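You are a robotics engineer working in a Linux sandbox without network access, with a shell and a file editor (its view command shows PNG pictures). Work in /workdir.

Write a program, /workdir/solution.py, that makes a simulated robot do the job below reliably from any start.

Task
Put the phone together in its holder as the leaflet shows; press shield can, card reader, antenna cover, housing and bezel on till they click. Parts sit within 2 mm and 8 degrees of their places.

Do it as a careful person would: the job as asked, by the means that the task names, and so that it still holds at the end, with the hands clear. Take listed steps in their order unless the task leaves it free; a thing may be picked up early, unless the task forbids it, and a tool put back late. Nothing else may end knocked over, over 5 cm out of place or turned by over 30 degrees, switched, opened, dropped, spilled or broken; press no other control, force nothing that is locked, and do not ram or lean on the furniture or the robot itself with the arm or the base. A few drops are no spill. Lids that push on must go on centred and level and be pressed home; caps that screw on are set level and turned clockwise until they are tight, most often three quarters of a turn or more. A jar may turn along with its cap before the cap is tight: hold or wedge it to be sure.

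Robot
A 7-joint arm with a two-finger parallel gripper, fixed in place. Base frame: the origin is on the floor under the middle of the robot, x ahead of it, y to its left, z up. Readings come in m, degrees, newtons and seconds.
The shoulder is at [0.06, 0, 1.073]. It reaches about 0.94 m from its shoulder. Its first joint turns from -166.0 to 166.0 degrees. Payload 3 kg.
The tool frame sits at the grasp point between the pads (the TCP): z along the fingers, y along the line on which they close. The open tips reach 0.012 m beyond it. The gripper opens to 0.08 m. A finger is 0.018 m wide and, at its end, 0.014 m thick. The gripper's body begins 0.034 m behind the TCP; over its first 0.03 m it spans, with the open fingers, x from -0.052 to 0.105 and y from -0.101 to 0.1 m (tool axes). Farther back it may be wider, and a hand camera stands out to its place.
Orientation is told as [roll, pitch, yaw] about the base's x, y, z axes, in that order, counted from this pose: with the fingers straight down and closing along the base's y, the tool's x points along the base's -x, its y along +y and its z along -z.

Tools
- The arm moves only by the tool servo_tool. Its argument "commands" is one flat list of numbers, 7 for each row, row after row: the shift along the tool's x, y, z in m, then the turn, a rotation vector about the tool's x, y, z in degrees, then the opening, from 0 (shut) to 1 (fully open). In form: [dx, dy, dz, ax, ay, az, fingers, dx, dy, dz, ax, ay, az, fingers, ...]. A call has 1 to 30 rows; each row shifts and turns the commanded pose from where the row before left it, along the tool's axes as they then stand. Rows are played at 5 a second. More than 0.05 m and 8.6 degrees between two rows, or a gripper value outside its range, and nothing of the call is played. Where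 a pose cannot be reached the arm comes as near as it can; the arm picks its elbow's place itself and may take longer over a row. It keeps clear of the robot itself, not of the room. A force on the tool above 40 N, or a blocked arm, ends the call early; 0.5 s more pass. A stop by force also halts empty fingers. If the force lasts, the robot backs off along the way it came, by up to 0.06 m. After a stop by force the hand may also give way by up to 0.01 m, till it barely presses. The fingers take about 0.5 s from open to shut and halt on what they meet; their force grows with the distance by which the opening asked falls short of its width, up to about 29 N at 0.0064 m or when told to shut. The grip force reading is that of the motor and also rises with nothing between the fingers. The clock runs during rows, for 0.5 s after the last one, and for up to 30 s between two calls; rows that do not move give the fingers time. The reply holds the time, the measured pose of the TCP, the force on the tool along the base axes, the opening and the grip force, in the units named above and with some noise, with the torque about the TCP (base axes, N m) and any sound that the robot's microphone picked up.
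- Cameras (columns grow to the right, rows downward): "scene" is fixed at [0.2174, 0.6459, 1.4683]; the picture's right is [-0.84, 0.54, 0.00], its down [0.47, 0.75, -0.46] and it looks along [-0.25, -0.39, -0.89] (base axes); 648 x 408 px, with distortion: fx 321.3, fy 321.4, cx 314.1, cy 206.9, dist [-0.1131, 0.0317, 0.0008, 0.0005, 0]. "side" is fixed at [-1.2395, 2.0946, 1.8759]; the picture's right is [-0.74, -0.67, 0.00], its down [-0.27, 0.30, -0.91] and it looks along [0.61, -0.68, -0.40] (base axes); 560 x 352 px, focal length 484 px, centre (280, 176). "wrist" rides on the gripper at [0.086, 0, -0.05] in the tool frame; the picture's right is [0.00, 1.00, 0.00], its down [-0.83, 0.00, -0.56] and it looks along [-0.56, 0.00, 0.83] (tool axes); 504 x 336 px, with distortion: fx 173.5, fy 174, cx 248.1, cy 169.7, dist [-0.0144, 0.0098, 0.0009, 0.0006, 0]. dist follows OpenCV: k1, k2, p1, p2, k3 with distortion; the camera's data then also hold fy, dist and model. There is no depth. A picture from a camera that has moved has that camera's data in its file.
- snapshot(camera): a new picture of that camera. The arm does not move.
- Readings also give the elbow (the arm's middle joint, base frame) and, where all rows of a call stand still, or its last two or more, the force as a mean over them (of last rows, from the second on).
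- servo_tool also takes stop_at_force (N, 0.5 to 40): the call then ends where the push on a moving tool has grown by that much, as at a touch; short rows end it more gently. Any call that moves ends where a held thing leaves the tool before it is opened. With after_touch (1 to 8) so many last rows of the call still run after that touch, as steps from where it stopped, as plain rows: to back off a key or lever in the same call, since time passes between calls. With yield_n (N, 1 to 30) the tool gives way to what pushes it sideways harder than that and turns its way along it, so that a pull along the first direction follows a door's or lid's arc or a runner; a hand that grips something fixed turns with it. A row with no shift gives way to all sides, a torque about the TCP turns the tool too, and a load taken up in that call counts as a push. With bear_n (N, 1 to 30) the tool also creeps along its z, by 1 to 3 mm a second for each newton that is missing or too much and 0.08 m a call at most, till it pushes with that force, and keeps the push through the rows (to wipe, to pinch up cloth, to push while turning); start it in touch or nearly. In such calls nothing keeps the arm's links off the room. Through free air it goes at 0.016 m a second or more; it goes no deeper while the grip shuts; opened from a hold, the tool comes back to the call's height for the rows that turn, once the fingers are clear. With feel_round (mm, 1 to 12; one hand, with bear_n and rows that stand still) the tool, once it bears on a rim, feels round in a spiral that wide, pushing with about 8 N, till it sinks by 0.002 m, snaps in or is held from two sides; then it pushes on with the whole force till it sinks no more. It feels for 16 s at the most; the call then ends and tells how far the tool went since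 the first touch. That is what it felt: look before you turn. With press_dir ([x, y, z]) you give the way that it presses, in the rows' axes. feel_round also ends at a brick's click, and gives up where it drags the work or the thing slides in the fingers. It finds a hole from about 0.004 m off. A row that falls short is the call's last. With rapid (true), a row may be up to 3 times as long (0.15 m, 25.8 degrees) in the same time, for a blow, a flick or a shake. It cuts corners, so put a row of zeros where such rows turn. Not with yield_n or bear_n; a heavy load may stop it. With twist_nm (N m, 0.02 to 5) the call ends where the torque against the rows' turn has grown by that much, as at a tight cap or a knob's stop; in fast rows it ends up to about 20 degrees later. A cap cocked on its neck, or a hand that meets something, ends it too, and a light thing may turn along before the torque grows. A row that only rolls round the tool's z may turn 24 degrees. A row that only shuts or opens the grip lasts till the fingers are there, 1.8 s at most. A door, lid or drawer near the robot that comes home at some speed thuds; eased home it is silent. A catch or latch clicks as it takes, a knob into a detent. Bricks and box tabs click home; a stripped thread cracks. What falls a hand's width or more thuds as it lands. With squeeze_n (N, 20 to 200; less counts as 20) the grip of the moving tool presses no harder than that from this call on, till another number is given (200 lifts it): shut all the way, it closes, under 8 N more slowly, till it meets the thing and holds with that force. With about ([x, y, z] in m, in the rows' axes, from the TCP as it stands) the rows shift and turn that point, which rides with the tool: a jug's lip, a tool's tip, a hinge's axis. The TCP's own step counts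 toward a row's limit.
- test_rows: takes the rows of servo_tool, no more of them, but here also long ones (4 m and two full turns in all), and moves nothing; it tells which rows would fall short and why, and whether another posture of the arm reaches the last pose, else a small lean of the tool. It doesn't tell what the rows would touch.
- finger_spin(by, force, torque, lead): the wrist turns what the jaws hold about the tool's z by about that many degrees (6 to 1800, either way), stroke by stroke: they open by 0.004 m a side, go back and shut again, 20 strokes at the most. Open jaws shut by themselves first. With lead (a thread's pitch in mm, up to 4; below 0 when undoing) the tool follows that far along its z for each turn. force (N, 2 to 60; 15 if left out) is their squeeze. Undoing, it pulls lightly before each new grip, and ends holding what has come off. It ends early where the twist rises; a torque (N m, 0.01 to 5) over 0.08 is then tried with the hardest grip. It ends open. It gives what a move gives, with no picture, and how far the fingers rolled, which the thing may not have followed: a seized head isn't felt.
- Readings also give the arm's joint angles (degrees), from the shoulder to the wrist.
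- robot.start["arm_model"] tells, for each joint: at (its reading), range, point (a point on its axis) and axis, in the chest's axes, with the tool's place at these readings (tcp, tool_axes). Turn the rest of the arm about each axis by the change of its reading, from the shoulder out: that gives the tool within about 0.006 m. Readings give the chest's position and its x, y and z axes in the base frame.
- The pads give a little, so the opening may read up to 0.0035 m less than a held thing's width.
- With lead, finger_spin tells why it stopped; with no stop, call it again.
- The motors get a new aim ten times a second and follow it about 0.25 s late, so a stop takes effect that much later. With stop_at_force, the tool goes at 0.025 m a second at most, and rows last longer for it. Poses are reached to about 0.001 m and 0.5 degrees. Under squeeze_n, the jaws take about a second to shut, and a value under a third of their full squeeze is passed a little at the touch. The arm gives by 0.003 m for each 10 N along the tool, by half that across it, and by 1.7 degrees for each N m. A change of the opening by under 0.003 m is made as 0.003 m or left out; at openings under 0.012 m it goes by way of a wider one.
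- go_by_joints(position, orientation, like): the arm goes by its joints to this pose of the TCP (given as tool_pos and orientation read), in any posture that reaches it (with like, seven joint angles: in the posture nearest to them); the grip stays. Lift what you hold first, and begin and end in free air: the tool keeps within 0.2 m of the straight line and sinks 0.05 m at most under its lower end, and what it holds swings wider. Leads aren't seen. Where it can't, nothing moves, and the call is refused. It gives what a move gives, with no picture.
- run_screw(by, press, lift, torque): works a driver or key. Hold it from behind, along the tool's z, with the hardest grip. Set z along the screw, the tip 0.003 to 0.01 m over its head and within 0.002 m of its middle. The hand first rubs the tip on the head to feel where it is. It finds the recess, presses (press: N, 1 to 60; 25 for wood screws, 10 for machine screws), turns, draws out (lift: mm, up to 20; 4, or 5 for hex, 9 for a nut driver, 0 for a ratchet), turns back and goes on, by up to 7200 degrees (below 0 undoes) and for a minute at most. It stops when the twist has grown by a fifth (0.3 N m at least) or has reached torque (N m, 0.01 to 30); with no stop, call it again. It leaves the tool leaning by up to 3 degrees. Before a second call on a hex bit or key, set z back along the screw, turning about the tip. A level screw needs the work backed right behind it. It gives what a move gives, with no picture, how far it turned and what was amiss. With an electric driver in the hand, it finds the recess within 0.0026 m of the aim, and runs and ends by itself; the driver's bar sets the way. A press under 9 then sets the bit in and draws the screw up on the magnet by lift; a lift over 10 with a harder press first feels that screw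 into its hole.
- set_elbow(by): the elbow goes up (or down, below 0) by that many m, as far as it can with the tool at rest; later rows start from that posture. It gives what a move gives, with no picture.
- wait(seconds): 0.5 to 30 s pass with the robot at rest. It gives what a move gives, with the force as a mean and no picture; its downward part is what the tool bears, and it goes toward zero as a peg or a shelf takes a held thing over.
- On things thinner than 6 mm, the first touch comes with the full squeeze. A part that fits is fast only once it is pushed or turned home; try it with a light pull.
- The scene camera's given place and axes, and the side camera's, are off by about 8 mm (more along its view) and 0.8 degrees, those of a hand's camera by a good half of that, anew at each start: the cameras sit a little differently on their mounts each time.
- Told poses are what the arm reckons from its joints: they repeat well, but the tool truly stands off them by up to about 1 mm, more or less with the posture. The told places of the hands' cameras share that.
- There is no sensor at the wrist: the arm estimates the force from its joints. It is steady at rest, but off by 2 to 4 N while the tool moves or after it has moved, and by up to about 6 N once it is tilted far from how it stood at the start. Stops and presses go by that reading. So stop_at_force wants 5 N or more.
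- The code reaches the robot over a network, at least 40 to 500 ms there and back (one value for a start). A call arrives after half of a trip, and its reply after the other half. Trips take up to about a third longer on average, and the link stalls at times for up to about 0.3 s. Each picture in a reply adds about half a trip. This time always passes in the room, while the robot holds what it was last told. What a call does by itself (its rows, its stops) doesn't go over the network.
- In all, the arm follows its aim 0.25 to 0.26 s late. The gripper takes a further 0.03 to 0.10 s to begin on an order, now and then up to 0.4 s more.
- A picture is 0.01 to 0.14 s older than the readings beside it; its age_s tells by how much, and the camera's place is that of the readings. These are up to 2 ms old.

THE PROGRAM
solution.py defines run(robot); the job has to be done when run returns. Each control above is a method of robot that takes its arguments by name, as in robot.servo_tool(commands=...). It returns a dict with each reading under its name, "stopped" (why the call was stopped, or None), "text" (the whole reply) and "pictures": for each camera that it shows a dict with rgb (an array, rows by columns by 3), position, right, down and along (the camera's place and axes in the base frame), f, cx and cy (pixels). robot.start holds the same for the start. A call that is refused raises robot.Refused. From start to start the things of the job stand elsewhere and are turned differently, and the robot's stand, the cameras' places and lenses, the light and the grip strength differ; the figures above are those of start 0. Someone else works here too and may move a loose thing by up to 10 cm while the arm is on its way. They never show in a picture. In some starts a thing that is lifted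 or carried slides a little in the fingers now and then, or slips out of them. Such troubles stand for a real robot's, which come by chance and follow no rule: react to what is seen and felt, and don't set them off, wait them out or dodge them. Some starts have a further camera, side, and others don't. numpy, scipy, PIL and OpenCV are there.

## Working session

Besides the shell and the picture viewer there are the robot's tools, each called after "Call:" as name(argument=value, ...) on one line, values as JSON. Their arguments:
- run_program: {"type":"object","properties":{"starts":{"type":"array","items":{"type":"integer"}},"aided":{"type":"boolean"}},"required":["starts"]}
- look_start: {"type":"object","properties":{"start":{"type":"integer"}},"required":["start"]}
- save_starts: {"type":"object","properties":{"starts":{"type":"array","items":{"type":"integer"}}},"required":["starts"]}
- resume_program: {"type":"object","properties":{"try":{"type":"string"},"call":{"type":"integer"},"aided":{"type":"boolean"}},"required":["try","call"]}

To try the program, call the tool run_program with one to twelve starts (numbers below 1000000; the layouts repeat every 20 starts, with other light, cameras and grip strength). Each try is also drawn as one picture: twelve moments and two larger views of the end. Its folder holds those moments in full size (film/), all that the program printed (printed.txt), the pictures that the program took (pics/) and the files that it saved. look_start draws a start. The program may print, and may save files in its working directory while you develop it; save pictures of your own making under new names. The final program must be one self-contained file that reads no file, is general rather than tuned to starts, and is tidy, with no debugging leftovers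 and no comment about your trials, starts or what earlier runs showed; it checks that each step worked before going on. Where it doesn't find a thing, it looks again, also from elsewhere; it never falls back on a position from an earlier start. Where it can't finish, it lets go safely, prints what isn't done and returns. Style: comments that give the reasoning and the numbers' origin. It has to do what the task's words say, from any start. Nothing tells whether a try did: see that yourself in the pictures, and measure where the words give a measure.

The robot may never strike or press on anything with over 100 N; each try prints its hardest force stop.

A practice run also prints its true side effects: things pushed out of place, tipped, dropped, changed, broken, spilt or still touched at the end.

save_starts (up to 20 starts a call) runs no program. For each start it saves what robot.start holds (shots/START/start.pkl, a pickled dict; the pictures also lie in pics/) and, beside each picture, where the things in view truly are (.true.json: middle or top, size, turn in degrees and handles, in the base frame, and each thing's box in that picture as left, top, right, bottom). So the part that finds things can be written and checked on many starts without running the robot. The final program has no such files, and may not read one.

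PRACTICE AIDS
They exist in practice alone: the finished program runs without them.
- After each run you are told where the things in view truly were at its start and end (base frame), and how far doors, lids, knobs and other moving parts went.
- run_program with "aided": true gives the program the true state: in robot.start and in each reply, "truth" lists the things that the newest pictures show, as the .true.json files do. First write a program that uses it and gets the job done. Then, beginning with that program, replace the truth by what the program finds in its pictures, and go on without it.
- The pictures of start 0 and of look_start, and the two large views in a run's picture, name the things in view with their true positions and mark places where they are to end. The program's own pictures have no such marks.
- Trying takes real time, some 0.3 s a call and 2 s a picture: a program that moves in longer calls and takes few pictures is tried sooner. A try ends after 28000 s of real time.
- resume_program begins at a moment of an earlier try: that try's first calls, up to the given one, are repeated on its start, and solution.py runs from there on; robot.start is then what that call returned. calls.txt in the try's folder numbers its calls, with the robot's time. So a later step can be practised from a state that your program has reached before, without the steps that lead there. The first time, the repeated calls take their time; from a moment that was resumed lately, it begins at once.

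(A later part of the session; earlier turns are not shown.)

```bash
cd /workdir; cat src/a_head.py src/b_vision.py
```

```text
"""Assemble the phone in its holder, step by step as the leaflet shows.

The hand camera is calibrated on the phone frame's gold dots, the loose parts are
found by their outlines and markings, and each is gripped, lowered by touch into
its place, checked and, where the task says so, pressed till it clicks.

Units are mm, degrees and newtons. A pose is (x, y, z of the underside, yaw).
"""
import itertools
import re
from collections import Counter
from contextlib import suppress
from dataclasses import dataclass, replace
from functools import cached_property

import cv2
import numpy as np
from scipy.optimize import least_squares
from scipy.spatial.transform import Rotation

UP = np.array([0.0, 0.0, 1.0])
DOWN = np.diag([-1.0, 1.0, -1.0])  # the tool's axes at roll = pitch = yaw = 0

# ---------------------------------------------------------------- the things
# Sizes were measured in rectified pictures of the hand camera, heights by touch.
# They are given in the phone frame's axes: origin in its middle, y to the cameras.
MAT, MAT_THICKNESS = (460, 240), 7
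PLATE, PLATE_TOP = (96, 176), 18  # the holder's base plate, centred on the mat
STOPS, STOPS_TOP = ((77, 72), (32, 146)), 25  # the blocks round the frame, as two crossed boxes
DECK = 27.0  # the floor of the frame's pockets, above the mat
RIBS = 2.6  # the pockets' walls, above the deck
GUIDES = (((25.8, -48.5, DECK), (-25.8, -48.5, DECK)), (3.5, 12), 8.4)  # the antenna cover's: places, size, height
PHONE = (60, 130)
GOLD_DOTS = np.array([[x, y, DECK] for x in (-25.6, 25.6) for y in (19, -37)])

# Typical colours in the hand camera; only their differences within a part count.
SILVER, WHITE, GREY, BLACK = (125, 124, 120), (185, 182, 176), (85, 85, 85), (42, 42, 44)
GOLD, ORANGE, RED = (140, 115, 55), (160, 84, 42), (138, 49, 46)
GREEN, BLUE, NAVY = (40, 93, 63), (44, 75, 125), (31, 32, 42)


@dataclass(frozen=True)
class Patch:
    """A level rectangle with rounded corners, or a disc, seen on top of a thing."""
    x: float
    y: float
    width: float
    length: float
    z: float
    colour: tuple = GREY
    radius: float = 0.6


def disc(x, diameter, z, colour, y=0):
    return Patch(x, y, diameter, diameter, z, colour, diameter / 2)


@dataclass(frozen=True)
class Part:
    name: str
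    patches: tuple  # the outline first, then the markings from below upward
    period: int  # it looks the same after a turn by this much
    seat: tuple  # its middle in the frame and its underside above the deck; None while overturned
    axis: int  # the fingers close along its x (0) or y (1): there they have room at the seat
    tip: float  # fingertips above its underside: just clear of the ribs round its seat
    shifts: tuple = (0,)  # where the fingers may sit along its other axis, best first
    clicks: bool = False
    tilt: float = 0  # about its axis, while it leans on some edge

    @cached_property
    def tilted(self):
        """The tilt as a matrix, and the part's extent along its own axes."""
        return (Rotation.from_euler("xy"[self.axis], self.tilt, degrees=True).as_matrix(),
                np.array([self.patches[0].width, self.patches[0].length, max(patch.z for patch in self.patches)]))

    @cached_property
    def size(self):
        return np.abs(self.tilted[0][:2]) @ self.tilted[1]

    @cached_property
    def height(self):
        return np.abs(self.tilted[0][2]) @ self.tilted[1]

    @property
    def radius(self):
        return np.hypot(*self.size) / 2

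    def as_it_lies(self, points):
        """Points of the level part, tilted about its middle and set down again."""
        turn, extent = self.tilted
        return (points - UP * extent[2] / 2) @ turn.T + UP * self.height / 2

    @property
    def looks(self):
        """The ways it can lie: upright, upside down, on its long side, or leaning.

        Only its top is marked. To turn it over, the fingers close along x and hold it 3 mm from
        one end of y, which should be about 18 long: enough to hang below the fingertips, and no more.
        """
        body, (short, long) = self.patches[0], sorted(self.size)
        flat = (short, long) if long < 20 else (long, short)
        back, side = (Part(self.name, (Patch(0, 0, *face, body.colour),), 180, None, 0, 0, (face[1] / 2 - 3,))
                      for face in ((*flat, self.height), (long, body.z, short)))
        # A level look still matches at a tilt of 20 degrees, and past 60 a part topples.
        return (self, back, side, *(replace(look, period=360, axis=way % 2, tilt=tilt * (1 if way < 2 else -1))
                                    for look in (self, back) for way in range(look.period // 90) for tilt in (30, 50)))


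PARTS = (
    Part("small camera", (Patch(0, 0, 11, 11, 5.9, GOLD), disc(0, 8, 8, BLACK)),
         90, (-1.2, 52.5, 0), 1, 2.6, (0, 2.5, -2.5)),
    Part("main camera", (Patch(0, 0, 14, 14, 5.8, SILVER), disc(0, 10.4, 8, BLACK)),
         90, (-16.5, 52.5, 0), 1, 2.6, (0, -2.5)),
    Part("earpiece", (Patch(0, 0, 16, 10, 6, WHITE), Patch(0, 0, 11.6, 5.6, 6, GREY)),
         180, (15.6, 52.5, 0), 1, 2.6, (0, 3)),
    Part("charging port", (Patch(0, 0, 12, 18, 5, BLUE), Patch(0, -5, 9, 8, 5, SILVER),
                           Patch(0, 5.2, 7.2, 3.2, 5, GOLD)),
         360, (4.6, -48.5, 0), 1, 2.3, (0, 3, -3)),
    Part("loudspeaker", (Patch(0, 0, 20, 18, 5.5, BLACK), Patch(0, 0, 15.3, 12.3, 5.5, SILVER)),
         180, (-14, -48.5, 0), 1, 2.5, (0, -3)),
    Part("haptic motor", (Patch(0, 0, 9, 18, 5.5, ORANGE), Patch(0, 0, 5.2, 12, 5.5, SILVER)),
         180, (17.7, -48.5, 0), 1, 2.5, (3.5,)),
    Part("antenna cover", (Patch(0, 0, 48, 18, 4, GREY),
                           *(Patch(half * x, half * y, width, length, 4, GOLD, 0) for half in (1, -1)
                             for x, y, width, length in ((10.8, -4.2, 18.4, 1.3), (10.9, 4.2, 14, 1.3),
                                                         (2.3, -2.1, 1.3, 3), (17.4, 2.1, 1.3, 3)))),
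         180, (0, -48.5, 5.5), 1, 0.8, (0, 5, -5), True),
    Part("main board", (Patch(0, 0, 50, 22, 3.6, GREEN), Patch(-10, 0, 23.4, 15.6, 6.2, SILVER, 1.5),
                        Patch(-13, 0, 11.8, 11.8, 6.2, BLACK), Patch(-2.6, 0, 5.8, 8.8, 6.2, BLACK)),
         360, (0, 31.5, 0), 0, 1.3, (0, -3)),
    Part("shield can", (Patch(0, 0, 27, 19, 4.4, SILVER),
                        *(disc(x, 1.4, 4.4, GREY, y) for x in (-9, -3, 3, 9) for y in (-5, 5))),
         180, (-10, 31.5, 3.8), 0, 1.1, (0, -3), True),
    Part("card reader", (Patch(0, 0, 16, 17, 4.2, RED), Patch(0, 0, 11.4, 12.4, 4.2, SILVER)),
         180, (14.5, 31.5, 3.8), 1, 1.1, (0, 2.5), True),
    Part("pouch battery", (Patch(0, 0, 48, 52, 7.5, BLACK), Patch(0, 21.2, 44.2, 6, 7.5, GOLD),
                           Patch(0, -15.5, 27, 7.8, 7.5, WHITE)),
         360, (0, -9, 0), 0, 2.8, (0, 6, -6)),
    Part("back housing", (Patch(0, 0, 60, 130, 14, ORANGE, 10), Patch(-8.5, 52.5, 29.5, 14.3, 14, NAVY)),
         360, (0, 0, -2.3), 0, 3.0, (0, 10, -10), True),
    Part("camera bezel", (Patch(0, 0, 35, 20, 5.6, BLACK, 4),
                          disc(-7.3, 13, 5.6, SILVER), disc(-7.3, 10.8, 5.6, NAVY),
                          disc(7.7, 9.6, 5.6, SILVER), disc(7.7, 7.6, 5.6, NAVY)),
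         360, (-8.5, 52.5, 10.3), 1, 1.4, (0, 5, -5), True),
)

# The mat, the plate and the frame's two big pockets (painted 1 mm inside their ribs).
HOLDER = (Patch(0, 0, *MAT, 0, radius=15), Patch(0, 0, *PLATE, PLATE_TOP, radius=6),
          Patch(0, 31.5, 48, 20, DECK), Patch(0, -9, 46, 50, DECK))

# The leaflet is 420 wide and leans back; its orange drawings of the phone are given as
# (x, distance up the sheet, half width, half length, slant) from the middle of its foot.
LEAFLET_HALF_WIDTH, LEAFLET_LEAN = 210, 29
LEAFLET_DRAWINGS = ((-27, 49, 17, 31, -25), (125, 44, 15, 29, 0), (151, 133, 13, 25, -22),
                    (-150, 25, 30, 12, 0))


# ---------------------------------------------------------------- geometry
def spin(degrees):
    """The turn about the vertical."""
    c, s = np.cos(np.radians(degrees)), np.sin(np.radians(degrees))
    return np.array([[c, -s, 0], [s, c, 0], [0, 0, 1.0]])


def wrap(degrees, period=360):
    return (degrees + period / 2) % period - period / 2


def placed(points, poses):
    """A thing's own points in the base frame; with many poses, one set for each."""
    points, poses = np.asarray(points, float), np.asarray(poses, float)
    poses = poses.reshape(poses.shape[:-1] + (1,) * (points.ndim - 1) + (4,))
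    c, s = np.cos(np.radians(poses[..., 3])), np.sin(np.radians(poses[..., 3]))
    x, y, z = np.moveaxis(points, -1, 0)
    return np.stack([c * x - s * y, s * x + c * y, z + 0 * c], -1) + poses[..., :3]


def local(points, pose):
    """Points of the base frame in a thing's own axes."""
    return (points - pose[:3]) @ spin(pose[3])


def lattice(*ranges):
    return np.stack(np.meshgrid(*ranges, indexing="ij"), -1).reshape(-1, len(ranges))


# ---------------------------------------------------------------- pictures
class View:
    """A picture together with the place and axes of its camera."""

    def __init__(self, picture):
        self.picture = picture
        self.rgb = picture["rgb"].astype(np.float32)
        smooth = cv2.GaussianBlur(self.rgb, (0, 0), 0.6)
        self.du, self.dv = cv2.Scharr(smooth, -1, 1, 0) / 32, cv2.Scharr(smooth, -1, 0, 1) / 32
        self.position = np.array(picture["position"]) * 1000
        self.axes = np.array([picture["right"], picture["down"], picture["along"]], float)
        self.last_row = len(self.rgb) - 2

    def project(self, points):
        """Pixels (column, row), by OpenCV's lens model."""
        lens = self.picture
        x, y, depth = np.moveaxis((points - self.position) @ self.axes.T, -1, 0)
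        # Far outside the picture the model folds back, so such rays are held at its rim.
        x, y = (np.clip(a / np.maximum(depth, 1e-3), -1.7, 1.7) for a in (x, y))
        k1, k2, p1, p2, k3 = lens.get("dist", np.zeros(5))
        r2 = x * x + y * y
        gain = 1 + r2 * (k1 + r2 * (k2 + r2 * k3))
        u = x * gain + 2 * p1 * x * y + p2 * (r2 + 2 * x * x)
        v = y * gain + 2 * p2 * x * y + p1 * (r2 + 2 * y * y)
        return np.stack([u * lens["f"] + lens["cx"], v * lens.get("fy", lens["f"]) + lens["cy"]], -1)

    def shows(self, points):
        u, v = np.moveaxis(self.project(points), -1, 0)
        return (u > 1) & (u < self.rgb.shape[1] - 2) & (v > 1) & (v < self.last_row)

    def sample(self, image, points):
        """An image of this view's size, read where the points appear."""
        pixels = self.project(points).astype(np.float32)
        values = cv2.remap(image, pixels.reshape(len(pixels), -1, 2), None, cv2.INTER_CUBIC,
                           borderMode=cv2.BORDER_REPLICATE)
        return values.reshape(pixels.shape[:-1] + image.shape[2:])

    def sharpness(self, points):
        """Pixels per mm of a level surface at these points (root of the area's scale)."""
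        rays = points - self.position
        depth = np.maximum(rays @ self.axes[2], 1)
        return self.picture["f"] * np.sqrt(np.abs(rays[..., 2]) / depth ** 3)


class HandView(View):
    """A picture of the hand camera, placed from the tool's readings.

    The camera's own told place is offset against the told TCP, and it is the TCP
    that has to get there. The mount is 3 shifts and 3 turns off the nominal one.
    """
    PLACE = np.array([86.0, 0, -50])
    AXES = np.array([[0, 1, 0], [-0.829, 0, -0.5592], [-0.5592, 0, 0.829]])
    FINGER_EDGE = np.array([11.0, 0, 14])  # tool axes: 2 mm outside the tips' near edge

    def __init__(self, picture, tcp, tool_axes, mount):
        super().__init__(picture)
        self.tcp, self.tool_axes = tcp, tool_axes
        self.remount(mount)

    def remount(self, mount):
        self.position = self.tcp + self.tool_axes @ (self.PLACE + mount[:3])
        self.axes = Rotation.from_rotvec(mount[3:6], degrees=True).as_matrix() @ self.AXES @ self.tool_axes.T
        self.last_row = self.project(self.tcp + self.tool_axes @ self.FINGER_EDGE)[1]
        return self

    def gold_dot(self, point, reach):
        """The pixel of the gold dot (2.5 across) within reach of this point, or None."""
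        u, v = self.project(point).astype(int)
        scale = self.sharpness(point)
        half = int(reach * scale) + 2
        if min(u, v) < half or u + half >= self.rgb.shape[1] or v > self.last_row - 3:
            return None
        red, green, blue = np.moveaxis(self.rgb[v - half:v + half + 1, u - half:u + half + 1], -1, 0)
        yellow = (red + green) / 2 - blue
        yellow -= np.median(yellow)
        smooth = cv2.GaussianBlur(yellow, (0, 0), 1)
        if smooth.max() < 8:  # twice what grain gives on the grey frame
            return None
        rows, columns = np.indices(yellow.shape)
        row, column = np.unravel_index(smooth.argmax(), smooth.shape)
        weight = np.clip(yellow - smooth.max() / 4, 0, None)
        weight *= np.hypot(rows - row, columns - column) < 2 * scale + 2
        return np.array([u + (weight * columns).sum() / weight.sum(), v + (weight * rows).sum() / weight.sum()]) - half


def outline(patches, piece=3.0):
    """The patches' edges as short pieces of four points each, and their directions."""
    along = (np.arange(4) + 0.5) / 4
    points, directions = [], []
    for patch in patches:
        if patch.radius * 2 == patch.width:
            count = 8 if patch.width > piece else 3
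            angle = 2 * np.pi / count * (np.arange(count)[:, None] + along)
            way = np.stack([np.cos(angle), np.sin(angle), 0 * angle], -1)
            points.append(way * patch.radius + (patch.x, patch.y, patch.z))
            directions.append(np.cross(UP, way))
            continue
        for side in range(4):
            span, across = (patch.width, patch.length)[::-1 if side % 2 else 1]
            span -= 2 * patch.radius
            if span < 2:
                continue
            count = max(1, round(span / piece))
            run = ((np.arange(count)[:, None, None] + along[:, None]) / count - 0.5) * span
            way, inward = spin(90 * side).T[:2]
            points.append(run * way - inward * across / 2 + (patch.x, patch.y, patch.z))
            directions.append(np.broadcast_to(way, points[-1].shape))
    return np.concatenate(points), np.concatenate(directions)


def edge_score(view, edges, poses):
    """How well the picture's edges follow these, for each of some nearby poses.

    The colour step across each piece counts with either sign, as glare can turn it
    round, and by its logarithm, so that one hard shadow cannot outvote faint edges.
    """
    points, directions = edges
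    middle = poses.mean(0)
    way = view.project(placed(points + directions / 10, middle)) - view.project(placed(points, middle))
    way /= np.linalg.norm(way, axis=-1, keepdims=True) + 1e-9
    spots = placed(points, poses)
    step = view.sample(view.du, spots) * way[..., 1:] - view.sample(view.dv, spots) * way[..., :1]
    return np.log1p(np.linalg.norm(step.mean(-2), axis=-1) / 4).mean(-1)


def climb(score, pose, reach, step, rounds=4):
    """The best pose within reach: tried all over in steps, then in ever finer ones."""
    pose, reach, step = (np.array(a, float) for a in (pose, reach, step))
    for _ in range(rounds):
        tries = pose + lattice(*(np.arange(-n, n + 1) * s for n, s in zip(np.round(reach / step), step)))
        scores = np.concatenate([score(some) for some in np.array_split(tries, len(tries) // 400 + 1)])
        pose, reach, step = tries[scores.argmax()], step * (reach > 0), step / 2
    return pose, scores.max()


def fit_edges(views, edges, pose, reach, turn):
    """The pose near this one at which the edges fit best, and their score."""
    pixel = 1 / max(view.sharpness(pose[:3]) for view in views)  # an edge's peak is about this wide
    radius = np.abs(edges[0][..., :2]).max()
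    return climb(lambda poses: np.mean([edge_score(view, edges, poses) for view in views], 0), pose,
                 (reach, reach, 0, turn), (pixel, pixel, 1, min(3, np.degrees(pixel / radius))))


def fit_plate(views, pose):
    """The pose near this one of the holder's plate, whose dark outline shows against the mat."""
    points, directions = outline(HOLDER[1:2], 8)
    shown = [view.shows(placed(points, pose)).all(1) for view in views]
    return climb(lambda poses: sum(edge_score(view, (points[seen], directions[seen]), poses) for view, seen in zip(views, shown)),
                 pose, (10, 10, 0, 3), (1, 1, 1, 0.6))[0]


def find_mat(views):
    """The mat's rough pose, from where the pictures show its blue; None if they don't."""
    cell = 12.0
    xs = np.arange(-1100, 1101, cell)
    ring = lattice(*[np.arange(-25, 26) * cell] * 2, [0])
    masks = []
    for view in views:
        red, green, blue = np.moveaxis(view.rgb, -1, 0)
        # The mat has (B - R) / (B + R) near 0.45; the room's dark blue is much dimmer.
        masks.append(np.float32((blue - red > 0.22 * (blue + red)) & (green > red) & (blue > 50)))
    best, pose = 0, None
    for z in np.arange(600, 961, 15.0):  # from a low table to a high bench
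        points = lattice(xs, xs, [z]).reshape(len(xs), len(xs), 3)
        votes = sum((view.sample(mask, points) - 0.3) * view.shows(points) for view, mask in zip(views, masks))
        for yaw in range(0, 180, 6):
            own = np.abs(ring @ spin(yaw))[:, :2] * 2
            on_mat, near, on_plate = ((own < size).all(1) for size in (MAT, np.add(MAT, 80), PLATE))
            kernel = 2.0 * on_mat - near - 2.0 * on_plate
            fit = cv2.filter2D(votes.astype(np.float32), -1, kernel.reshape(51, 51) / on_mat.sum())
            if fit.max() > best:
                best, pose = fit.max(), np.r_[points.reshape(-1, 3)[fit.argmax()], yaw]
    return pose, best


def find_leaflet(views, mat):
    """The pose of the leaflet's foot beyond the mat, and how well its drawings show."""
    rim = np.array([[x, y, 0] for x in (-1, 0, 1) for y in (-1, -0.5, 0, 0.5, 1) if max(abs(x), abs(y)) == 1])
    inside, outside = (np.concatenate([(rim * (w + grow, h + grow, 0)) @ spin(slant).T + (x, y, 0)
                                       for x, y, w, h, slant in LEAFLET_DRAWINGS]) for grow in (-5, 6))
    tilt = Rotation.from_euler("x", 90 - LEAFLET_LEAN, degrees=True)
    inside, outside = tilt.apply(inside), tilt.apply(outside)
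    masks = [np.float32(view.rgb[..., 0] > 1.6 * view.rgb[..., 2] + 10) for view in views]

    def in_base(poses):
        return np.c_[placed(poses[:, :3], mat), poses[:, 3] + mat[3]]

    def score(poses):
        return np.mean([view.sample(mask, placed(inside, in_base(poses)))
                        - view.sample(mask, placed(outside, in_base(poses)))
                        for view, mask in zip(views, masks)], (0, 2))

    pose, fit = climb(score, (0, 220, -MAT_THICKNESS, 0), (250, 110, 0, 25), (8, 8, 1, 3), 3)
    return in_base(pose[None])[0], fit


def calibrate(views, mount, frame):
    """Mount and frame pose that explain the gold dots in all views; and the fit's quality.

    Views from several headings tell the two apart. The frame's height is taken as given.
    """
    def dots(x):
        return placed(GOLD_DOTS, (x[6], x[7], frame[2], x[8]))

    def misses(x):
        return np.concatenate([view.remount(x).project(dots(x)[i]) - pixel for view, i, pixel in seen])

    x = np.r_[mount, frame[[0, 1, 3]]]
    for reach in (12, 4):
        seen = [(view, i, view.remount(x).gold_dot(dot, reach)) for view in views for i, dot in enumerate(dots(x))]
        seen = [sighting for sighting in seen if sighting[2] is not None]
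        if len(seen) < 12:
            return mount, frame, 0
        x = least_squares(misses, x, loss="soft_l1", f_scale=0.3).x
    good = (np.hypot(*misses(x).reshape(-1, 2).T) < 1).sum()
    return x[:6], np.array([x[6], x[7], frame[2], x[8]]), good
```

```bash
cd /workdir; cat src/b_survey.py src/c_arm.py
```

```text
def edges_of(part, first=0):
    """The outline of the part's patches, from this one on, as the part lies."""
    points, directions = outline(part.patches[first:])
    return part.as_it_lies(points), directions @ part.tilted[0].T


def swatches(part):
    """Points spread over the part's patches and the mat round them; their colours and weights."""
    body = part.patches[0]
    patches = (Patch(0, 0, body.width + 5, body.length + 5, body.z, BLUE),) + part.patches
    step = max(0.6, body.length / 40)
    points = lattice(*(np.arange(-n, n + 1) * step for n in (patches[0].width // (2 * step),
                                                             patches[0].length // (2 * step))))
    owner = np.full(len(points), -1)
    for i, patch in enumerate(patches):
        beyond = np.abs(points - (patch.x, patch.y)) - (patch.width / 2, patch.length / 2) + patch.radius
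        distance = np.hypot(*np.maximum(beyond, 0).T) + np.minimum(beyond.max(1), 0) - patch.radius
        owner[distance < 0.5] = -1  # blurred with the neighbour
        owner[distance < -0.4] = i
    points, owner = points[owner >= 0], owner[owner >= 0]
    weights = np.where(owner == 0, 0.5, 1) / np.bincount(owner)[owner]
    return (part.as_it_lies(np.c_[points, [patches[i].z for i in owner]]),
            np.array([patches[i].colour for i in owner], float), weights / weights.sum())


def colour_score(views, swatch, poses):
    """Correlation of seen and known colours, for each pose: blind to shade (a factor) and glare (an offset)."""
    points, known, weights = swatch

    def normed(colours):
        colours = (colours - (weights @ colours).mean(-1)[..., None, None]) * np.sqrt(weights)[:, None]
        return colours / (np.linalg.norm(colours, axis=(-2, -1), keepdims=True) + 1e-9)

    # A blur of 0.4 mm evens out the grilles, whose holes are 1.5 mm apart.
    seen = [view.sample(cv2.GaussianBlur(view.rgb, (0, 0), 0.4 * view.sharpness(poses[0, :3])), placed(points, poses))
            for view in views]
    return (normed(np.array(seen)) * normed(known)).sum((-2, -1)).mean(0)


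def overlap(part, pose, other, other_pose):
    """Whether the middle of either part lies within the other, seen from above."""
    return ((np.abs(local(other_pose[:3], pose)[:2]) < part.size / 2 + 3).all()
            or (np.abs(local(pose[:3], other_pose)[:2]) < other.size / 2 + 3).all())


def summits(values, count, spacing, least):
    """The places of an image's highest values, this far apart at least."""
    for _ in range(count):
        i, j = np.unravel_index(values.argmax(), values.shape)
        if values[i, j] > least:
            yield i, j
        cv2.circle(values, (int(j), int(i)), int(spacing), 0, -1)


class Survey:
    """A stretch of the bench, seen in some views, in which to search for parts."""

    def __init__(self, views, bench, middle, half_size, margin, markings=0):
        self.views, self.bench, self.maps = views, bench, {}
        self.markings = markings  # the edge score that a part's markings must reach
        # A part's middle is sought within the half size; its edges may lie in the margin beyond.
        xs, ys = (np.arange(-half, half + 1.0) for half in np.round(np.add(half_size, margin)))
        points = lattice(xs, ys, [0]).reshape(len(xs), len(ys), 3)
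        self.points = placed(points, (*middle[:2], 0, bench.frame[3]))
        self.inside = (np.abs(points[..., :2]) <= half_size).all(-1)
        self.inside &= bench.leaflet_gap(self.points + UP * bench.mat[2]) > -3  # not behind its foot

    def visible(self, view, points):
        """Which of these points the view shows past the holder."""
        clear = view.shows(points)
        eye, points = local(view.position, self.bench.frame), local(points, self.bench.frame)
        for size, top in ((PLATE, PLATE_TOP), (PHONE, DECK)):
            for z in (points[..., 2:], top):
                passing = points + (eye - points) * (z - points[..., 2:]) / (eye[2] - points[..., 2:])
                clear &= (np.abs(passing[..., :2]) * 2 > size).any(-1) | (points[..., 2] > top)
        return clear

    def blend(self, images, points):
        """The mean of one image of these points from each view; the nearest view has most of the say."""
        total, weights = 0, 1e-3
        for view, image in zip(self.views, images):
            weight = (view.sharpness(points) ** 4 * self.visible(view, points))[..., None]
            total, weights = total + image * weight, weights + weight
        return np.float32(total / weights)

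    def edge_map(self, z):
        """The edges at this height: strength times (cos, sin) of twice their angle."""
        def edges(above):
            dx, dy = cv2.Scharr(above, -1, 0, 1) / 32, cv2.Scharr(above, -1, 1, 0) / 32
            power = (dx * dx + dy * dy).sum(-1, keepdims=True) + 1e-6
            return np.dstack([(dx * dx - dy * dy).sum(-1), 2 * (dx * dy).sum(-1)]) * np.log1p(power ** 0.5 / 4) / power

        if z not in self.maps:
            points = self.points + UP * z
            self.maps[z] = self.blend((edges(view.sample(view.rgb, points)) for view in self.views), points)
        return self.maps[z]

    def changes(self, earlier, known, part):
        """Where this part may have come to lie since earlier views from the same places, but for the known parts."""
        def change(views):
            ratio = np.log(np.divide(*(view.sample(view.rgb, points).clip(0) + 12 for view in views)))
            # What is about a part's size counts, not the grain nor the arm's soft shadow.
            return np.abs(cv2.blur(ratio, (3, 3)) - cv2.blur(ratio, (31, 31))).max(-1, keepdims=True).clip(0, 0.3)

        floor = self.points + UP * self.bench.ground(self.points)[..., None]
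        points = floor + UP * 2
        # A part changes the brightness by a fifth or more; unmoved edges leave half of that.
        changed = (self.blend(map(change, zip(self.views, earlier)), points)[..., 0] > 0.2) & self.inside
        for other, pose in known:
            changed &= (np.abs(local(points, pose)[..., :2]) > other.size / 2 + 4).any(-1)
        share = cv2.GaussianBlur(np.float32(changed), (0, 0), part.radius / 2)
        return [np.r_[floor[place], self.bench.frame[3]] for place in summits(share, 2, part.radius + 6, 0.3)]

    def peaks(self, part, floor, allowed):
        """The few allowed poses on this floor where the part's edges match best."""
        if not allowed.any():
            return
        cell = 1 if part.radius < 25 else 2
        radius = int(part.radius / cell) + 2
        points, directions = (a.reshape(-1, 3) for a in edges_of(part))
        edges = self.edge_map(2 * round((floor + np.median(points[:, 2])) / 2))
        edges = np.pad(cv2.blur(edges, (2 * cell - 1,) * 2)[::cell, ::cell], ((radius,) * 2, (radius,) * 2, (0, 0)))
        left, top, width, height = cv2.boundingRect(np.uint8(allowed[::cell, ::cell]))
        edges = edges[top:top + height + 2 * radius, left:left + width + 2 * radius]
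        places, allowed = (a[::cell, ::cell][top:top + height, left:left + width] for a in (self.points, allowed))
        best, yaws = np.zeros((2, height, width), np.float32)
        crosswise = np.int_(np.abs(directions[:, 0]) > np.abs(directions[:, 1]))
        # The step moves the far corner by 1.4 cells.
        for yaw in np.linspace(0, part.period, int(part.period * radius / 80), endpoint=False):
            angle = 2 * (np.arctan2(directions[:, 1], directions[:, 0]) + np.radians(yaw + 90))
            cells = np.round(points @ spin(yaw).T / cell).astype(int) + radius
            kernels = np.zeros((2, 2 * radius + 1, 2 * radius + 1, 2), np.float32)
            np.add.at(kernels, (crosswise, cells[:, 0], cells[:, 1]), np.c_[np.cos(angle), np.sin(angle)])
            # Both the lengthwise and the crosswise edges must show, or every long straight line would match.
            match = allowed * np.prod([cv2.matchTemplate(edges, kernel, cv2.TM_CCORR).clip(0) for kernel in kernels], 0)
            yaws[match > best] = yaw
            best = np.maximum(best, match)
        # No one height suits all edges of a leaning part, so it stands out less.
        for place in summits(best, 4 + int(allowed.sum() / 1200) * bool(part.tilt), 6 / cell, 0):
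            yield np.r_[places[place][:2], floor, self.bench.frame[3] + yaws[place]]

    def share(self, view, part, points, pose):
        """How well the view shows the part's top. Seen from under 20 degrees, that would match any line."""
        eye = local(view.position, pose) - UP * part.height
        facing = eye @ part.tilted[0][:, 2] > 0.35 * np.linalg.norm(eye)
        return facing * self.visible(view, placed(points, pose)).mean() ** 4 * view.sharpness(pose[:3])

    def judge(self, part, pose):
        """The part's best pose near this one, and its likeness there: edge score times colour score."""
        edges, swatch = edges_of(part), swatches(part)
        share = [self.share(view, part, edges[0], pose) for view in self.views]
        views = [self.views[i] for i in np.argsort(share)[::-1][:3] if share[i] > 0.45 * max(share)]
        if not views:
            return pose, 0
        # Edges alone hardly tell a part from itself turned round or a rib's width aside, so the colours lead.
        turns = range(0, part.period, 90 if np.ptp(part.size) < 5 else 180)
        tries = pose + lattice(*[np.arange(-3, 4)] * 2, [0], turns)
        tries = pose, tries[colour_score(views, swatch, tries).argmax()]
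        poses, sharp = zip(*(fit_edges(views, edges, pose, 1.2, np.degrees(2.5 / part.radius)) for pose in tries))
        likeness, pose = max(zip(sharp * colour_score(views, swatch, np.array(poses)), poses), key=lambda fit: fit[0])
        dbg('marks', part, part.seat and edge_score(views[0], edges_of(part, 1), pose[None])[0])
        if part.seat and edge_score(views[0], edges_of(part, 1), pose[None]) < self.markings:
            return pose, 0
        return pose, likeness

    def sightings(self, parts, anywhere=False):
        """Where these parts may lie, on the mat or anywhere: (likeness, part, pose), the best first."""
        bench, step = self.bench, MAT_THICKNESS / 2
        levels = np.round((bench.ground(self.points) - bench.mat[2]) / step)
        sightings = []
        for level, part in itertools.product(np.unique(levels) if anywhere else [0], parts):
            near = np.ones((int(2 * part.radius) if part.tilt else 5,) * 2)
            allowed = cv2.dilate(np.float32(levels == level), near) * self.inside
            if part.tilt:  # it needs something higher to lean on
                allowed *= cv2.dilate(np.float32(levels > level), near)
            for peak in self.peaks(part, bench.mat[2] + level * step, allowed):
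                pose, likeness = self.judge(part, peak)
                # Of two looks that fit about as well, the level one is the likelier.
                sightings.append((likeness * (0.75 if part.tilt else 1), part, pose))
        return sorted((sighting for sighting in sightings if not bench.taken(*sighting[1:])), key=lambda sighting: -sighting[0])


# ---------------------------------------------------------------- the arm
TIPS = 12.1  # the fingertips lie this far beyond the TCP
SEATED = 0.8  # touches repeat to 0.5 mm


class Trouble(Exception):
    """A step went otherwise than planned: time to look again."""


def attitude(heading, lean=0):
    """The tool's axes: the camera faces the heading, and a lean raises the camera's side."""
    return spin(heading) @ DOWN @ Rotation.from_euler("y", lean, degrees=True).as_matrix()


class Arm:
    """Moves are reckoned from the measured pose, so each makes up for the last one's lag."""

    def __init__(self, robot):
        self.robot, start = robot, robot.start
        self.shoulder = 1000 * (start["chest position"] + start["arm_model"]["point"][1] @ np.array(start["chest axes"]))
        self.opening, self.snapped = 80, False
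        self.read(start)

    def read(self, reply):
        self.tcp = np.array(reply["tool_pos"]) * 1000
        self.axes = Rotation.from_euler("xyz", reply["orientation"], degrees=True).as_matrix() @ DOWN
        self.heading = self.unwound(self.tcp, np.degrees(np.arctan2(-self.axes[0, 1], self.axes[1, 1])))
        self.lean = np.degrees(np.arcsin(self.axes[2, 0]))
        self.width = reply["grip_width"] * 1000
        self.push = reply["wrist_force"][2]
        self.snapped |= "snap" in reply["text"].partition("heard:")[2].partition("\n")[0]

    def bearing(self, point):
        x, y = point[:2] - self.shoulder[:2]
        return np.degrees(np.arctan2(y, x))

    def unwound(self, tcp, heading):
        """The heading, counted the way that the last joint can turn (-119 to 209 off the bearing)."""
        middle = self.bearing(tcp) + 45
        return middle + wrap(heading - middle)

    def turnable(self, tcp, heading):
        """The nearest heading within that joint's range; at its ends the elbow helps out."""
        return np.clip(self.unwound(tcp, heading), self.bearing(tcp) - 118, self.bearing(tcp) + 200)

    def reaches(self, tcp, heading, lean=0):
        """The wrist lies 207 behind the TCP and 88 nearer; upper arm and forearm span 719."""
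        along, out = attitude(heading, lean)[:, 2], tcp - self.shoulder
        across = out - along * (out @ along)
        wrist = out - 207 * along - 88 * across / np.linalg.norm(across)
        return np.linalg.norm(wrist) < 708 and abs(wrap(self.turnable(tcp, heading) - heading)) < 0.01

    def play(self, rows, **options):
        """Plays rows of shift (mm) and turn, to their end or to the touch that was asked for."""
        for first in range(0, len(rows), 30):
            commands = [float(value) for row in rows[first:first + 30]
                        for value in (*np.divide(row[:3], 1000), *row[3:], np.clip(self.opening / 80, 0, 1))]
            try:
                reply = self.robot.servo_tool(commands=commands, **options)
            except self.robot.Refused as refusal:
                raise Trouble(refusal) from refusal
            self.read(reply)
            # A folded arm is so stiff that even a slow touch can end at the 40 N stop.
            if "stop_at_force" in options and re.search("as was asked|passed its limit", reply["stopped"] or ""):
                return
            if reply["stopped"] or "out of reach" in reply["text"]:
                raise Trouble(reply["stopped"] or "the arm fell short")

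    def move(self, tcp, heading=None, lean=0, step=40):
        """Straight to this place; without a heading the tool does not turn."""
        turn = np.zeros(2) if heading is None else np.array([self.unwound(tcp, heading) - self.heading, lean - self.lean])
        count = int(max(np.linalg.norm(tcp - self.tcp) / step, np.abs(turn).sum() / 7.5)) + 1
        rows, axes = [], self.axes
        for share in np.arange(1, count + 1) / count:
            aim = axes if heading is None else attitude(*((self.heading, self.lean) + share * turn))
            rows.append([*(tcp - self.tcp) @ axes / count, *Rotation.from_matrix(axes.T @ aim).as_rotvec(degrees=True)])
            axes = aim
        self.play(rows + [[0] * 6])

    def rise(self, by, step=4):
        self.move(self.tcp + UP * by, step=step)

    def touch(self, expected, beyond=3, force=5):
        """Down till the tool touches, slowly near the TCP height expected; by how much it is higher."""
        high = np.inf
        while True:
            fast = max(0, int((self.tcp[2] - expected - 4) / 2))
            slow = max(1, int((self.tcp[2] - expected + beyond - 2 * fast) / 0.5))
            self.play([[*-step * self.axes[2], 0, 0, 0] for step in [2] * fast + [0.5] * slow], stop_at_force=force)
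            high, before = self.tcp[2] - expected, high
            dbg('touch', high, before)
            # The force reading can drift by 5 N in free air, so an early stop counts only if the tool gets no farther.
            if high < SEATED or before - high < 0.4:
                return high

    def grip(self, opening):
        """20 N is the least squeeze there is, and plenty for parts of a few grams."""
        self.opening = opening
        self.play([[0] * 6] * 3, squeeze_n=20)

    def drag(self, path, **options):
        """From a touch, bear down 1 mm more (2 to 3 N) and slide what lies under the fingers along these offsets."""
        steps = np.diff([np.zeros(3), *(path - UP), path[-1] - UP], axis=0)
        self.play([[*step @ self.axes, 0, 0, 0] for step in steps], **options)
        self.rise(7)

    def press(self):
        """From a touch, press ever harder till something snaps or the arm's own 40 N stop is met.

        Arm and work give about 0.5 mm per newton, and a snap can trip that stop too.
        """
        sunk = 0
        with suppress(Trouble):
            while not self.snapped and sunk < 24:
                sunk += 1.5
                self.play([[*-0.5 * self.axes[2], 0, 0, 0]] * 3 + [[0] * 6])
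        dbg('press', sunk, self.push, self.snapped)
        self.rise(sunk + 4)

    def view(self, mount):
        return HandView(self.robot.snapshot(camera="wrist")["pictures"]["wrist"], self.tcp, self.axes, mount)
```

```bash
cd /workdir; cat src/d_plan.py
```

```text
# ---------------------------------------------------------------- planning
def rim(x0, x1, y0, y1, z, step):
    """Points round a rectangle that lies across the tool."""
    points = lattice(np.linspace(x0, x1, int((x1 - x0) / step) + 2), np.linspace(y0, y1, int((y1 - y0) / step) + 2), [z])
    return points[np.isin(points[:, 0], (x0, x1)) | np.isin(points[:, 1], (y0, y1))]


# One finger, from its pad outward: 18 wide, 14 thick at the tip and 16 at 18 mm above it.
FINGER = np.concatenate([rim(-9, 9, 0, 14 + up / 9, TIPS - up, 3) for up in (0, 4, 8, 13, 17, 30, 44)])
BODY = np.concatenate([rim(-52, 45, -101, 101, -34, 10), rim(45, 105, -35, 35, -34, 10)])
TURNS = np.array(sorted(range(-180, 180, 30), key=abs))  # all round, the least first
HOOK_LEAN = 36  # the steepest lean: the gripper's body is then 12 mm above the mat


@dataclass(frozen=True)
class Grip:
    part: Part
    turn: float  # the heading, counted from the part's yaw: 0 and 180 close along its y
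    shift: float  # of the fingers from the part's middle, along the heading
    lean: float
    gap: float  # between each open finger and the part

    @property
    def span(self):
        """The part's extent along the line on which the fingers close."""
        return self.part.size @ np.abs(spin(self.turn)[:2, 1])

    @property
    def opening(self):
        return self.span + 2 * self.gap

    def tool(self, pose):
        """TCP and heading with the fingers' lowest edge level with the part's underside."""
        heading = pose[3] + self.turn
        axes = attitude(heading, self.lean)
        # Leaning fingers hold with their low corner, so that goes near the part's middle.
        pad, corner = (axes @ (x * np.sign(self.lean), 0, TIPS) for x in (-7, -9))
        return pose[:3] + spin(heading)[:, 0] * self.shift - (pad[0], pad[1], corner[2]), heading


class Bench:
    """Where everything stands, and where that leaves room for the hand."""

    def __init__(self, arm, mat):
        self.arm = arm
        self.mat = mat  # its y points away from the robot
        self.frame = mat.copy()  # the phone frame's middle and yaw, at the mat's height
        self.leaflet = np.r_[placed((0, 140, -MAT_THICKNESS), mat), mat[3]]  # as near as it can stand
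        self.loose = {}  # by name: the part, the way up that it lies, and its pose
        self.fitted = []

    def set_frame(self, frame):
        self.frame = frame
        self.mat = np.r_[frame[:3], self.mat[3] + wrap(frame[3] - self.mat[3], 180)]

    def seat(self, part):
        return np.r_[placed(np.add(part.seat, DECK * UP), self.frame), self.frame[3]]

    def leaflet_gap(self, points, half_width=LEAFLET_HALF_WIDTH):
        x, y, z = np.moveaxis(local(points, self.leaflet), -1, 0)
        lean = np.radians(LEAFLET_LEAN)
        # 10 mm are kept in hand for what the leaflet's place may be off.
        return np.maximum(z * np.sin(lean) - y * np.cos(lean), np.abs(x) - half_width) - 10

    def on_mat(self, part, pose):
        """Whether it lies flat on the bare mat."""
        return pose[2] == self.mat[2] and not part.tilt

    def taken(self, part, pose):
        """Whether a loose part is known to lie there already."""
        return any(overlap(part, pose, other, where) and (part.tilt or abs(pose[2] - where[2]) < 3)
                   for other, where in self.loose.values())

    def in_place(self, part, pose):
        """Whether this pose is the part's place, within the task's limits and what a picture may be off."""
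        seat = self.seat(part)
        return np.linalg.norm(pose[:2] - seat[:2]) < 2.5 and abs(wrap(pose[3] - seat[3], part.period)) < 8

    def covers(self, part, other):
        return part.clicks and overlap(part, self.seat(part), other, self.seat(other))

    def known(self):
        """All parts whose whereabouts are known, with their poses."""
        return [*self.loose.values(), *((part, self.seat(part)) for part in self.fitted)]

    def uncovered(self):
        """The fitted parts that just lie in their pockets, with nothing over them yet."""
        return [part for part in self.fitted if not any(self.covers(other, part) for other in self.fitted)]

    def boxes(self, but=None):
        """What stands on the mat, but for the named part: pose, size and height of each."""
        fixed = [((0, 0, 0), PLATE, PLATE_TOP), ((0, 0, 0), PHONE, DECK + RIBS)]
        fixed += [((0, 0, 0), size, STOPS_TOP) for size in STOPS] + [(place, *GUIDES[1:]) for place in GUIDES[0]]
        # Only a part's first marking can stand higher than its body.
        fixed += [(np.add(part.seat, (patch.x, patch.y, DECK)), (patch.width, patch.length), patch.z)
                  for part in self.fitted for patch in part.patches[:2]]
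        return ([(np.r_[placed(place, self.frame), self.frame[3]], size, height) for place, size, height in fixed]
                + [(pose, part.size, part.height) for part, pose in self.loose.values() if part.name != but])

    def ground(self, points, but=None):
        """The top of what stands at these places, but for the named part."""
        return np.max([np.where((np.abs(local(points, pose)[..., :2]) * 2 < size).all(-1),
                                pose[2] + height, self.mat[2] - MAT_THICKNESS)
                       for pose, size, height in self.boxes(but) + [(self.mat, MAT, 0)]], 0)

    def under_fingers(self, tcp, heading, part, span=0, opening=0):
        """The highest thing, other than the part, under the fingertips as they close from the opening to the span."""
        swept = lattice(np.linspace(-9.5, 9.5, 8), np.linspace(span / 2, opening / 2 + 14.5, 10), [0])
        return self.ground(tcp + np.r_[swept, -swept] @ spin(heading).T, part.name).max()

    def room(self, points, part):
        """For each point, the gap to the nearest thing other than this part."""
        boxes = self.boxes(part.name)
        if points[:, 2].min() < self.mat[2] - 0.1:  # down at the table, the mat is in the way too
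            boxes.append((self.mat, MAT, 0))
        gaps = [self.leaflet_gap(points)]
        for pose, size, height in boxes:
            own = local(points, pose)
            beyond = np.c_[np.abs(own[:, :2]) - np.divide(size, 2), own[:, 2] - height]
            gaps.append(np.linalg.norm(np.maximum(beyond, 0), axis=1) + np.minimum(beyond.max(1), 0))
        return np.min(gaps, 0)

    def clearance(self, tcp, heading, lean, opening, part):
        """The hand's least gap to anything at this pose; below 0 where the arm cannot get there."""
        if not self.arm.reaches(tcp, heading, lean):
            return -99
        finger = FINGER + (0, opening / 2, 0)
        hand = tcp + np.concatenate([BODY, finger, finger * (1, -1, 1)]) @ attitude(heading, lean).T
        return min(self.room(hand, part).min(), hand[:len(BODY), 2].min() - self.mat[2])

    def open_spot(self, tcp):
        """The nearest place at this height where the upright hand can turn freely."""
        # The body's corners sweep a circle of 114 mm.
        rearward = spin(self.leaflet[3])[:, 1]
        while self.leaflet_gap(tcp + UP * 34 + rearward * 114, np.inf) < 5:
            tcp = tcp - rearward * 3
        while not self.arm.reaches(tcp, self.arm.bearing(tcp)):
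            tcp = tcp - spin(self.arm.bearing(tcp))[:, 0] * 3
        return tcp

    def grip_room(self, grip, pose):
        """The hand's least gap to anything else, with the fingers open and on the part."""
        tcp, heading = grip.tool(pose)
        if not self.on_mat(grip.part, pose):  # there the fingers may stand on whatever leaves them 2.5 mm to hold
            tcp = tcp + UP * (grip.part.height - 1.5)
        room = self.clearance(tcp, heading, grip.lean, grip.opening, grip.part)
        return min(room, self.clearance(tcp, heading, grip.lean, grip.span, grip.part)) if room > 1 else room

    def rank(self, grip, pose):
        """How well the grip suits what comes next, a turn over or the seat: low is good, None not at all."""
        part = grip.part
        if not self.on_mat(part, pose) or wrap(grip.turn - 90 * (1 - part.axis), 180):
            return None
        if not part.seat:  # so low that it outweighs the cost of the lean
            return -10 if (grip.lean, grip.shift) == (HOOK_LEAN, *part.shifts) else None
        shift = round(spin(grip.turn)[1 - part.axis, 0]) * grip.shift
        if grip.lean or shift not in part.shifts or not self.arm.reaches(*grip.tool(self.seat(part))):
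            return None
        return part.shifts.index(shift)

    def best_grip(self, part, pose, failed=()):
        """The best grip and the pose (one of the part's look-alikes) that it counts from, or None.

        Best is one that leads straight into the seat; then square-on, upright, centred and
        roomy. A grip askew turns the part as it closes, which will do for putting it aside.
        """
        options = []
        for turn, lean, gap in itertools.product(range(0, 360, 15), (0, 12, -12, -20, 24, 30, HOOK_LEAN), (4, 2)):
            # Of a leaning part's sides, only those across its axis still stand upright.
            askew = abs(wrap(turn - 90 * (1 - part.axis), 180 if part.tilt else 90))
            # With the finger's middle over the part's end, half of the pad still holds; 4 mm of it will do at a pinch.
            end = 5 if askew else part.size[turn // 90 % 2] / 2
            shifts = (0, end / 2, end, *part.shifts) + (() if askew or lean else (end + 2.5, end + 5))
            for shift in {*shifts, *np.negative(shifts)}:
                grip = Grip(part, turn, shift, lean, gap)
                if grip.opening > 80 or grip in failed:
                    continue
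                rank = self.rank(grip, pose)
                cost = (8 + 4 * abs(shift) / end if rank is None else rank) + askew / 4 + abs(lean) / 5 + 4 - gap
                for quarter in range(0, 360, part.period):
                    turning = abs(self.arm.unwound(pose, pose[3] + quarter + turn) - self.arm.heading)
                    options.append((cost + turning / 200, grip, pose + (0, 0, 0, quarter)))
        best, choice = np.inf, None
        for cost, grip, alike in sorted(options, key=lambda option: option[0]):
            if cost >= best:
                break
            room = self.grip_room(grip, alike)
            cost += 3 * max(0, 3.5 - room)
            if room > 1 and cost < best:
                best, choice = cost, (grip, alike)
        return choice

    def free_pose(self, grip):
        """Where the held part can be put down on the mat so as to be gripped well from there."""
        part, radius = grip.part, grip.part.radius
        spots = lattice(*(np.arange(-half + radius + 10, half - radius - 9, 8) for half in np.divide(MAT, 2)), [0])
        spots = placed(spots, self.mat)
        # A finger and its gaps need 25 mm all round; with that much, nearer is better.
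        merit = np.minimum(self.room(spots, part), radius + 25) - np.linalg.norm(spots - self.arm.tcp, axis=1) / 50
        merit -= [np.linalg.norm(self.open_spot(spot) - spot) for spot in spots]
        poses = [np.r_[spots[i], self.arm.heading - grip.turn + turn] for i in np.argsort(-merit)[::5] for turn in TURNS]
        regrips = [Grip(part, turn, shift, 0 if part.seat else HOOK_LEAN, 4)
                   for turn in range(0, 360, 90) for shift in {part.shifts[0], -part.shifts[0]}]

        def suits(pose):
            return any(self.rank(regrip, pose) is not None and self.grip_room(regrip, pose) > 3.5 for regrip in regrips)

        roomy = (pose for pose in poses if self.grip_room(grip, pose) > 3)
        first = next(roomy, poses[0])
        return next(filter(suits, itertools.chain([first], roomy)), first)

    def over_seat(self, part):
        """TCP and heading with shut fingers on the seated part, as far as can be off anything taller beside it."""
        seat, arm = self.seat(part), self.arm
        heading = min(seat[3] + 90 * (1 - part.axis) + np.array([0, 180]),
                      key=lambda heading: (not arm.reaches(seat[:3], heading), abs(arm.unwound(seat, heading) - arm.heading)))
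        spots = placed(sorted(lattice(*[(0, 4, -4)] * 2, [part.height + SPRING * part.clicks]), key=np.linalg.norm), seat)
        tops = [max(spot[2], self.under_fingers(spot, heading, part)) for spot in spots]
        return np.r_[spots[np.round(tops, 1).argmin(), :2], min(tops) + TIPS], heading

    def onto(self, part, pose):
        """TCP, heading and lean with shut fingers on the part's top; None where they have no room."""
        for lean, shift, turn in itertools.product((0, 24, HOOK_LEAN), (0, 5, -5, 9, -9), TURNS):
            tcp, heading = Grip(part, self.arm.heading + turn - pose[3], shift, lean, 0).tool(pose)
            if self.clearance(tcp + UP * part.height, heading, lean, 0, part) > 1:
                return tcp + UP * part.height, heading, lean
        return None

    def way_out(self, part, pose, tcp, heading, lean):
        """The shift that slides the part, with these fingers on it, to where it has the most room; or None."""
        width, length = part.size / 2
        sides, merits = placed(rim(-width, width, -length, length, 2, 4), pose), {}
        for distance, turn in itertools.product((12, 24, 36, 48), TURNS):
            shift = spin(self.mat[3] + turn)[:, 0] * distance
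            gaps = [self.room(sides + share * shift, part).min() for share in np.linspace(0, 1, 5)]
            if (min(gaps) > min(gaps[0], 2) - 0.5
                    and self.ground(sides + shift, part.name).min() >= min(pose[2], self.mat[2])
                    and all(self.clearance(tcp + share * shift, heading, lean, 0, part) > 0.5 for share in (0.3, 0.6, 1))):
                # A finger and its gaps need 22 mm; with that much, shorter is better.
                cramped = np.linalg.norm(self.open_spot(tcp + shift) - tcp - shift)
                merits[tuple(shift)] = min(gaps[-1], 22) - distance / 8 - cramped / 4
        return np.array(max(merits, key=merits.get)) if merits else None

    def hook_path(self, grip):
        """TCPs and a heading that draw a part, hanging aslant from the fingers, over an end of the mat.

        The part is held at the fingers' forward corner, 7 mm ahead of the TCP. That corner goes
        in an arc about the part's free end, which the edge holds back 4 mm below the mat's top.
        """
        part = grip.part
        radius, angles = max(6, part.size[1] - part.height / 2 - 1), np.radians(np.arange(30, 151, 15))
        arc = np.c_[radius * np.cos(angles) - 7, 0 * angles,
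                    TIPS + np.maximum(2, radius * np.sin(angles) - 4 - 0.6 * part.height)]
        arc = np.r_[[arc[0] + (6, 0, 0)], arc]  # a run-up, as the edge may be a little off
        edges = [np.r_[placed((end * MAT[0] / 2, y, 0), self.mat), self.mat[3] + 90 - 90 * end]
                 for end in (1, -1) for y in range(-90, 61, 15)]

        def merit(edge):
            room = min(self.clearance(tcp, edge[3], 0, grip.span, part) for tcp in placed(arc, edge))
            return min(room, 10) - np.linalg.norm(edge[:3] - self.arm.tcp) / 200

        edge = max(edges, key=merit)
        return placed(arc, edge), edge[3]
```

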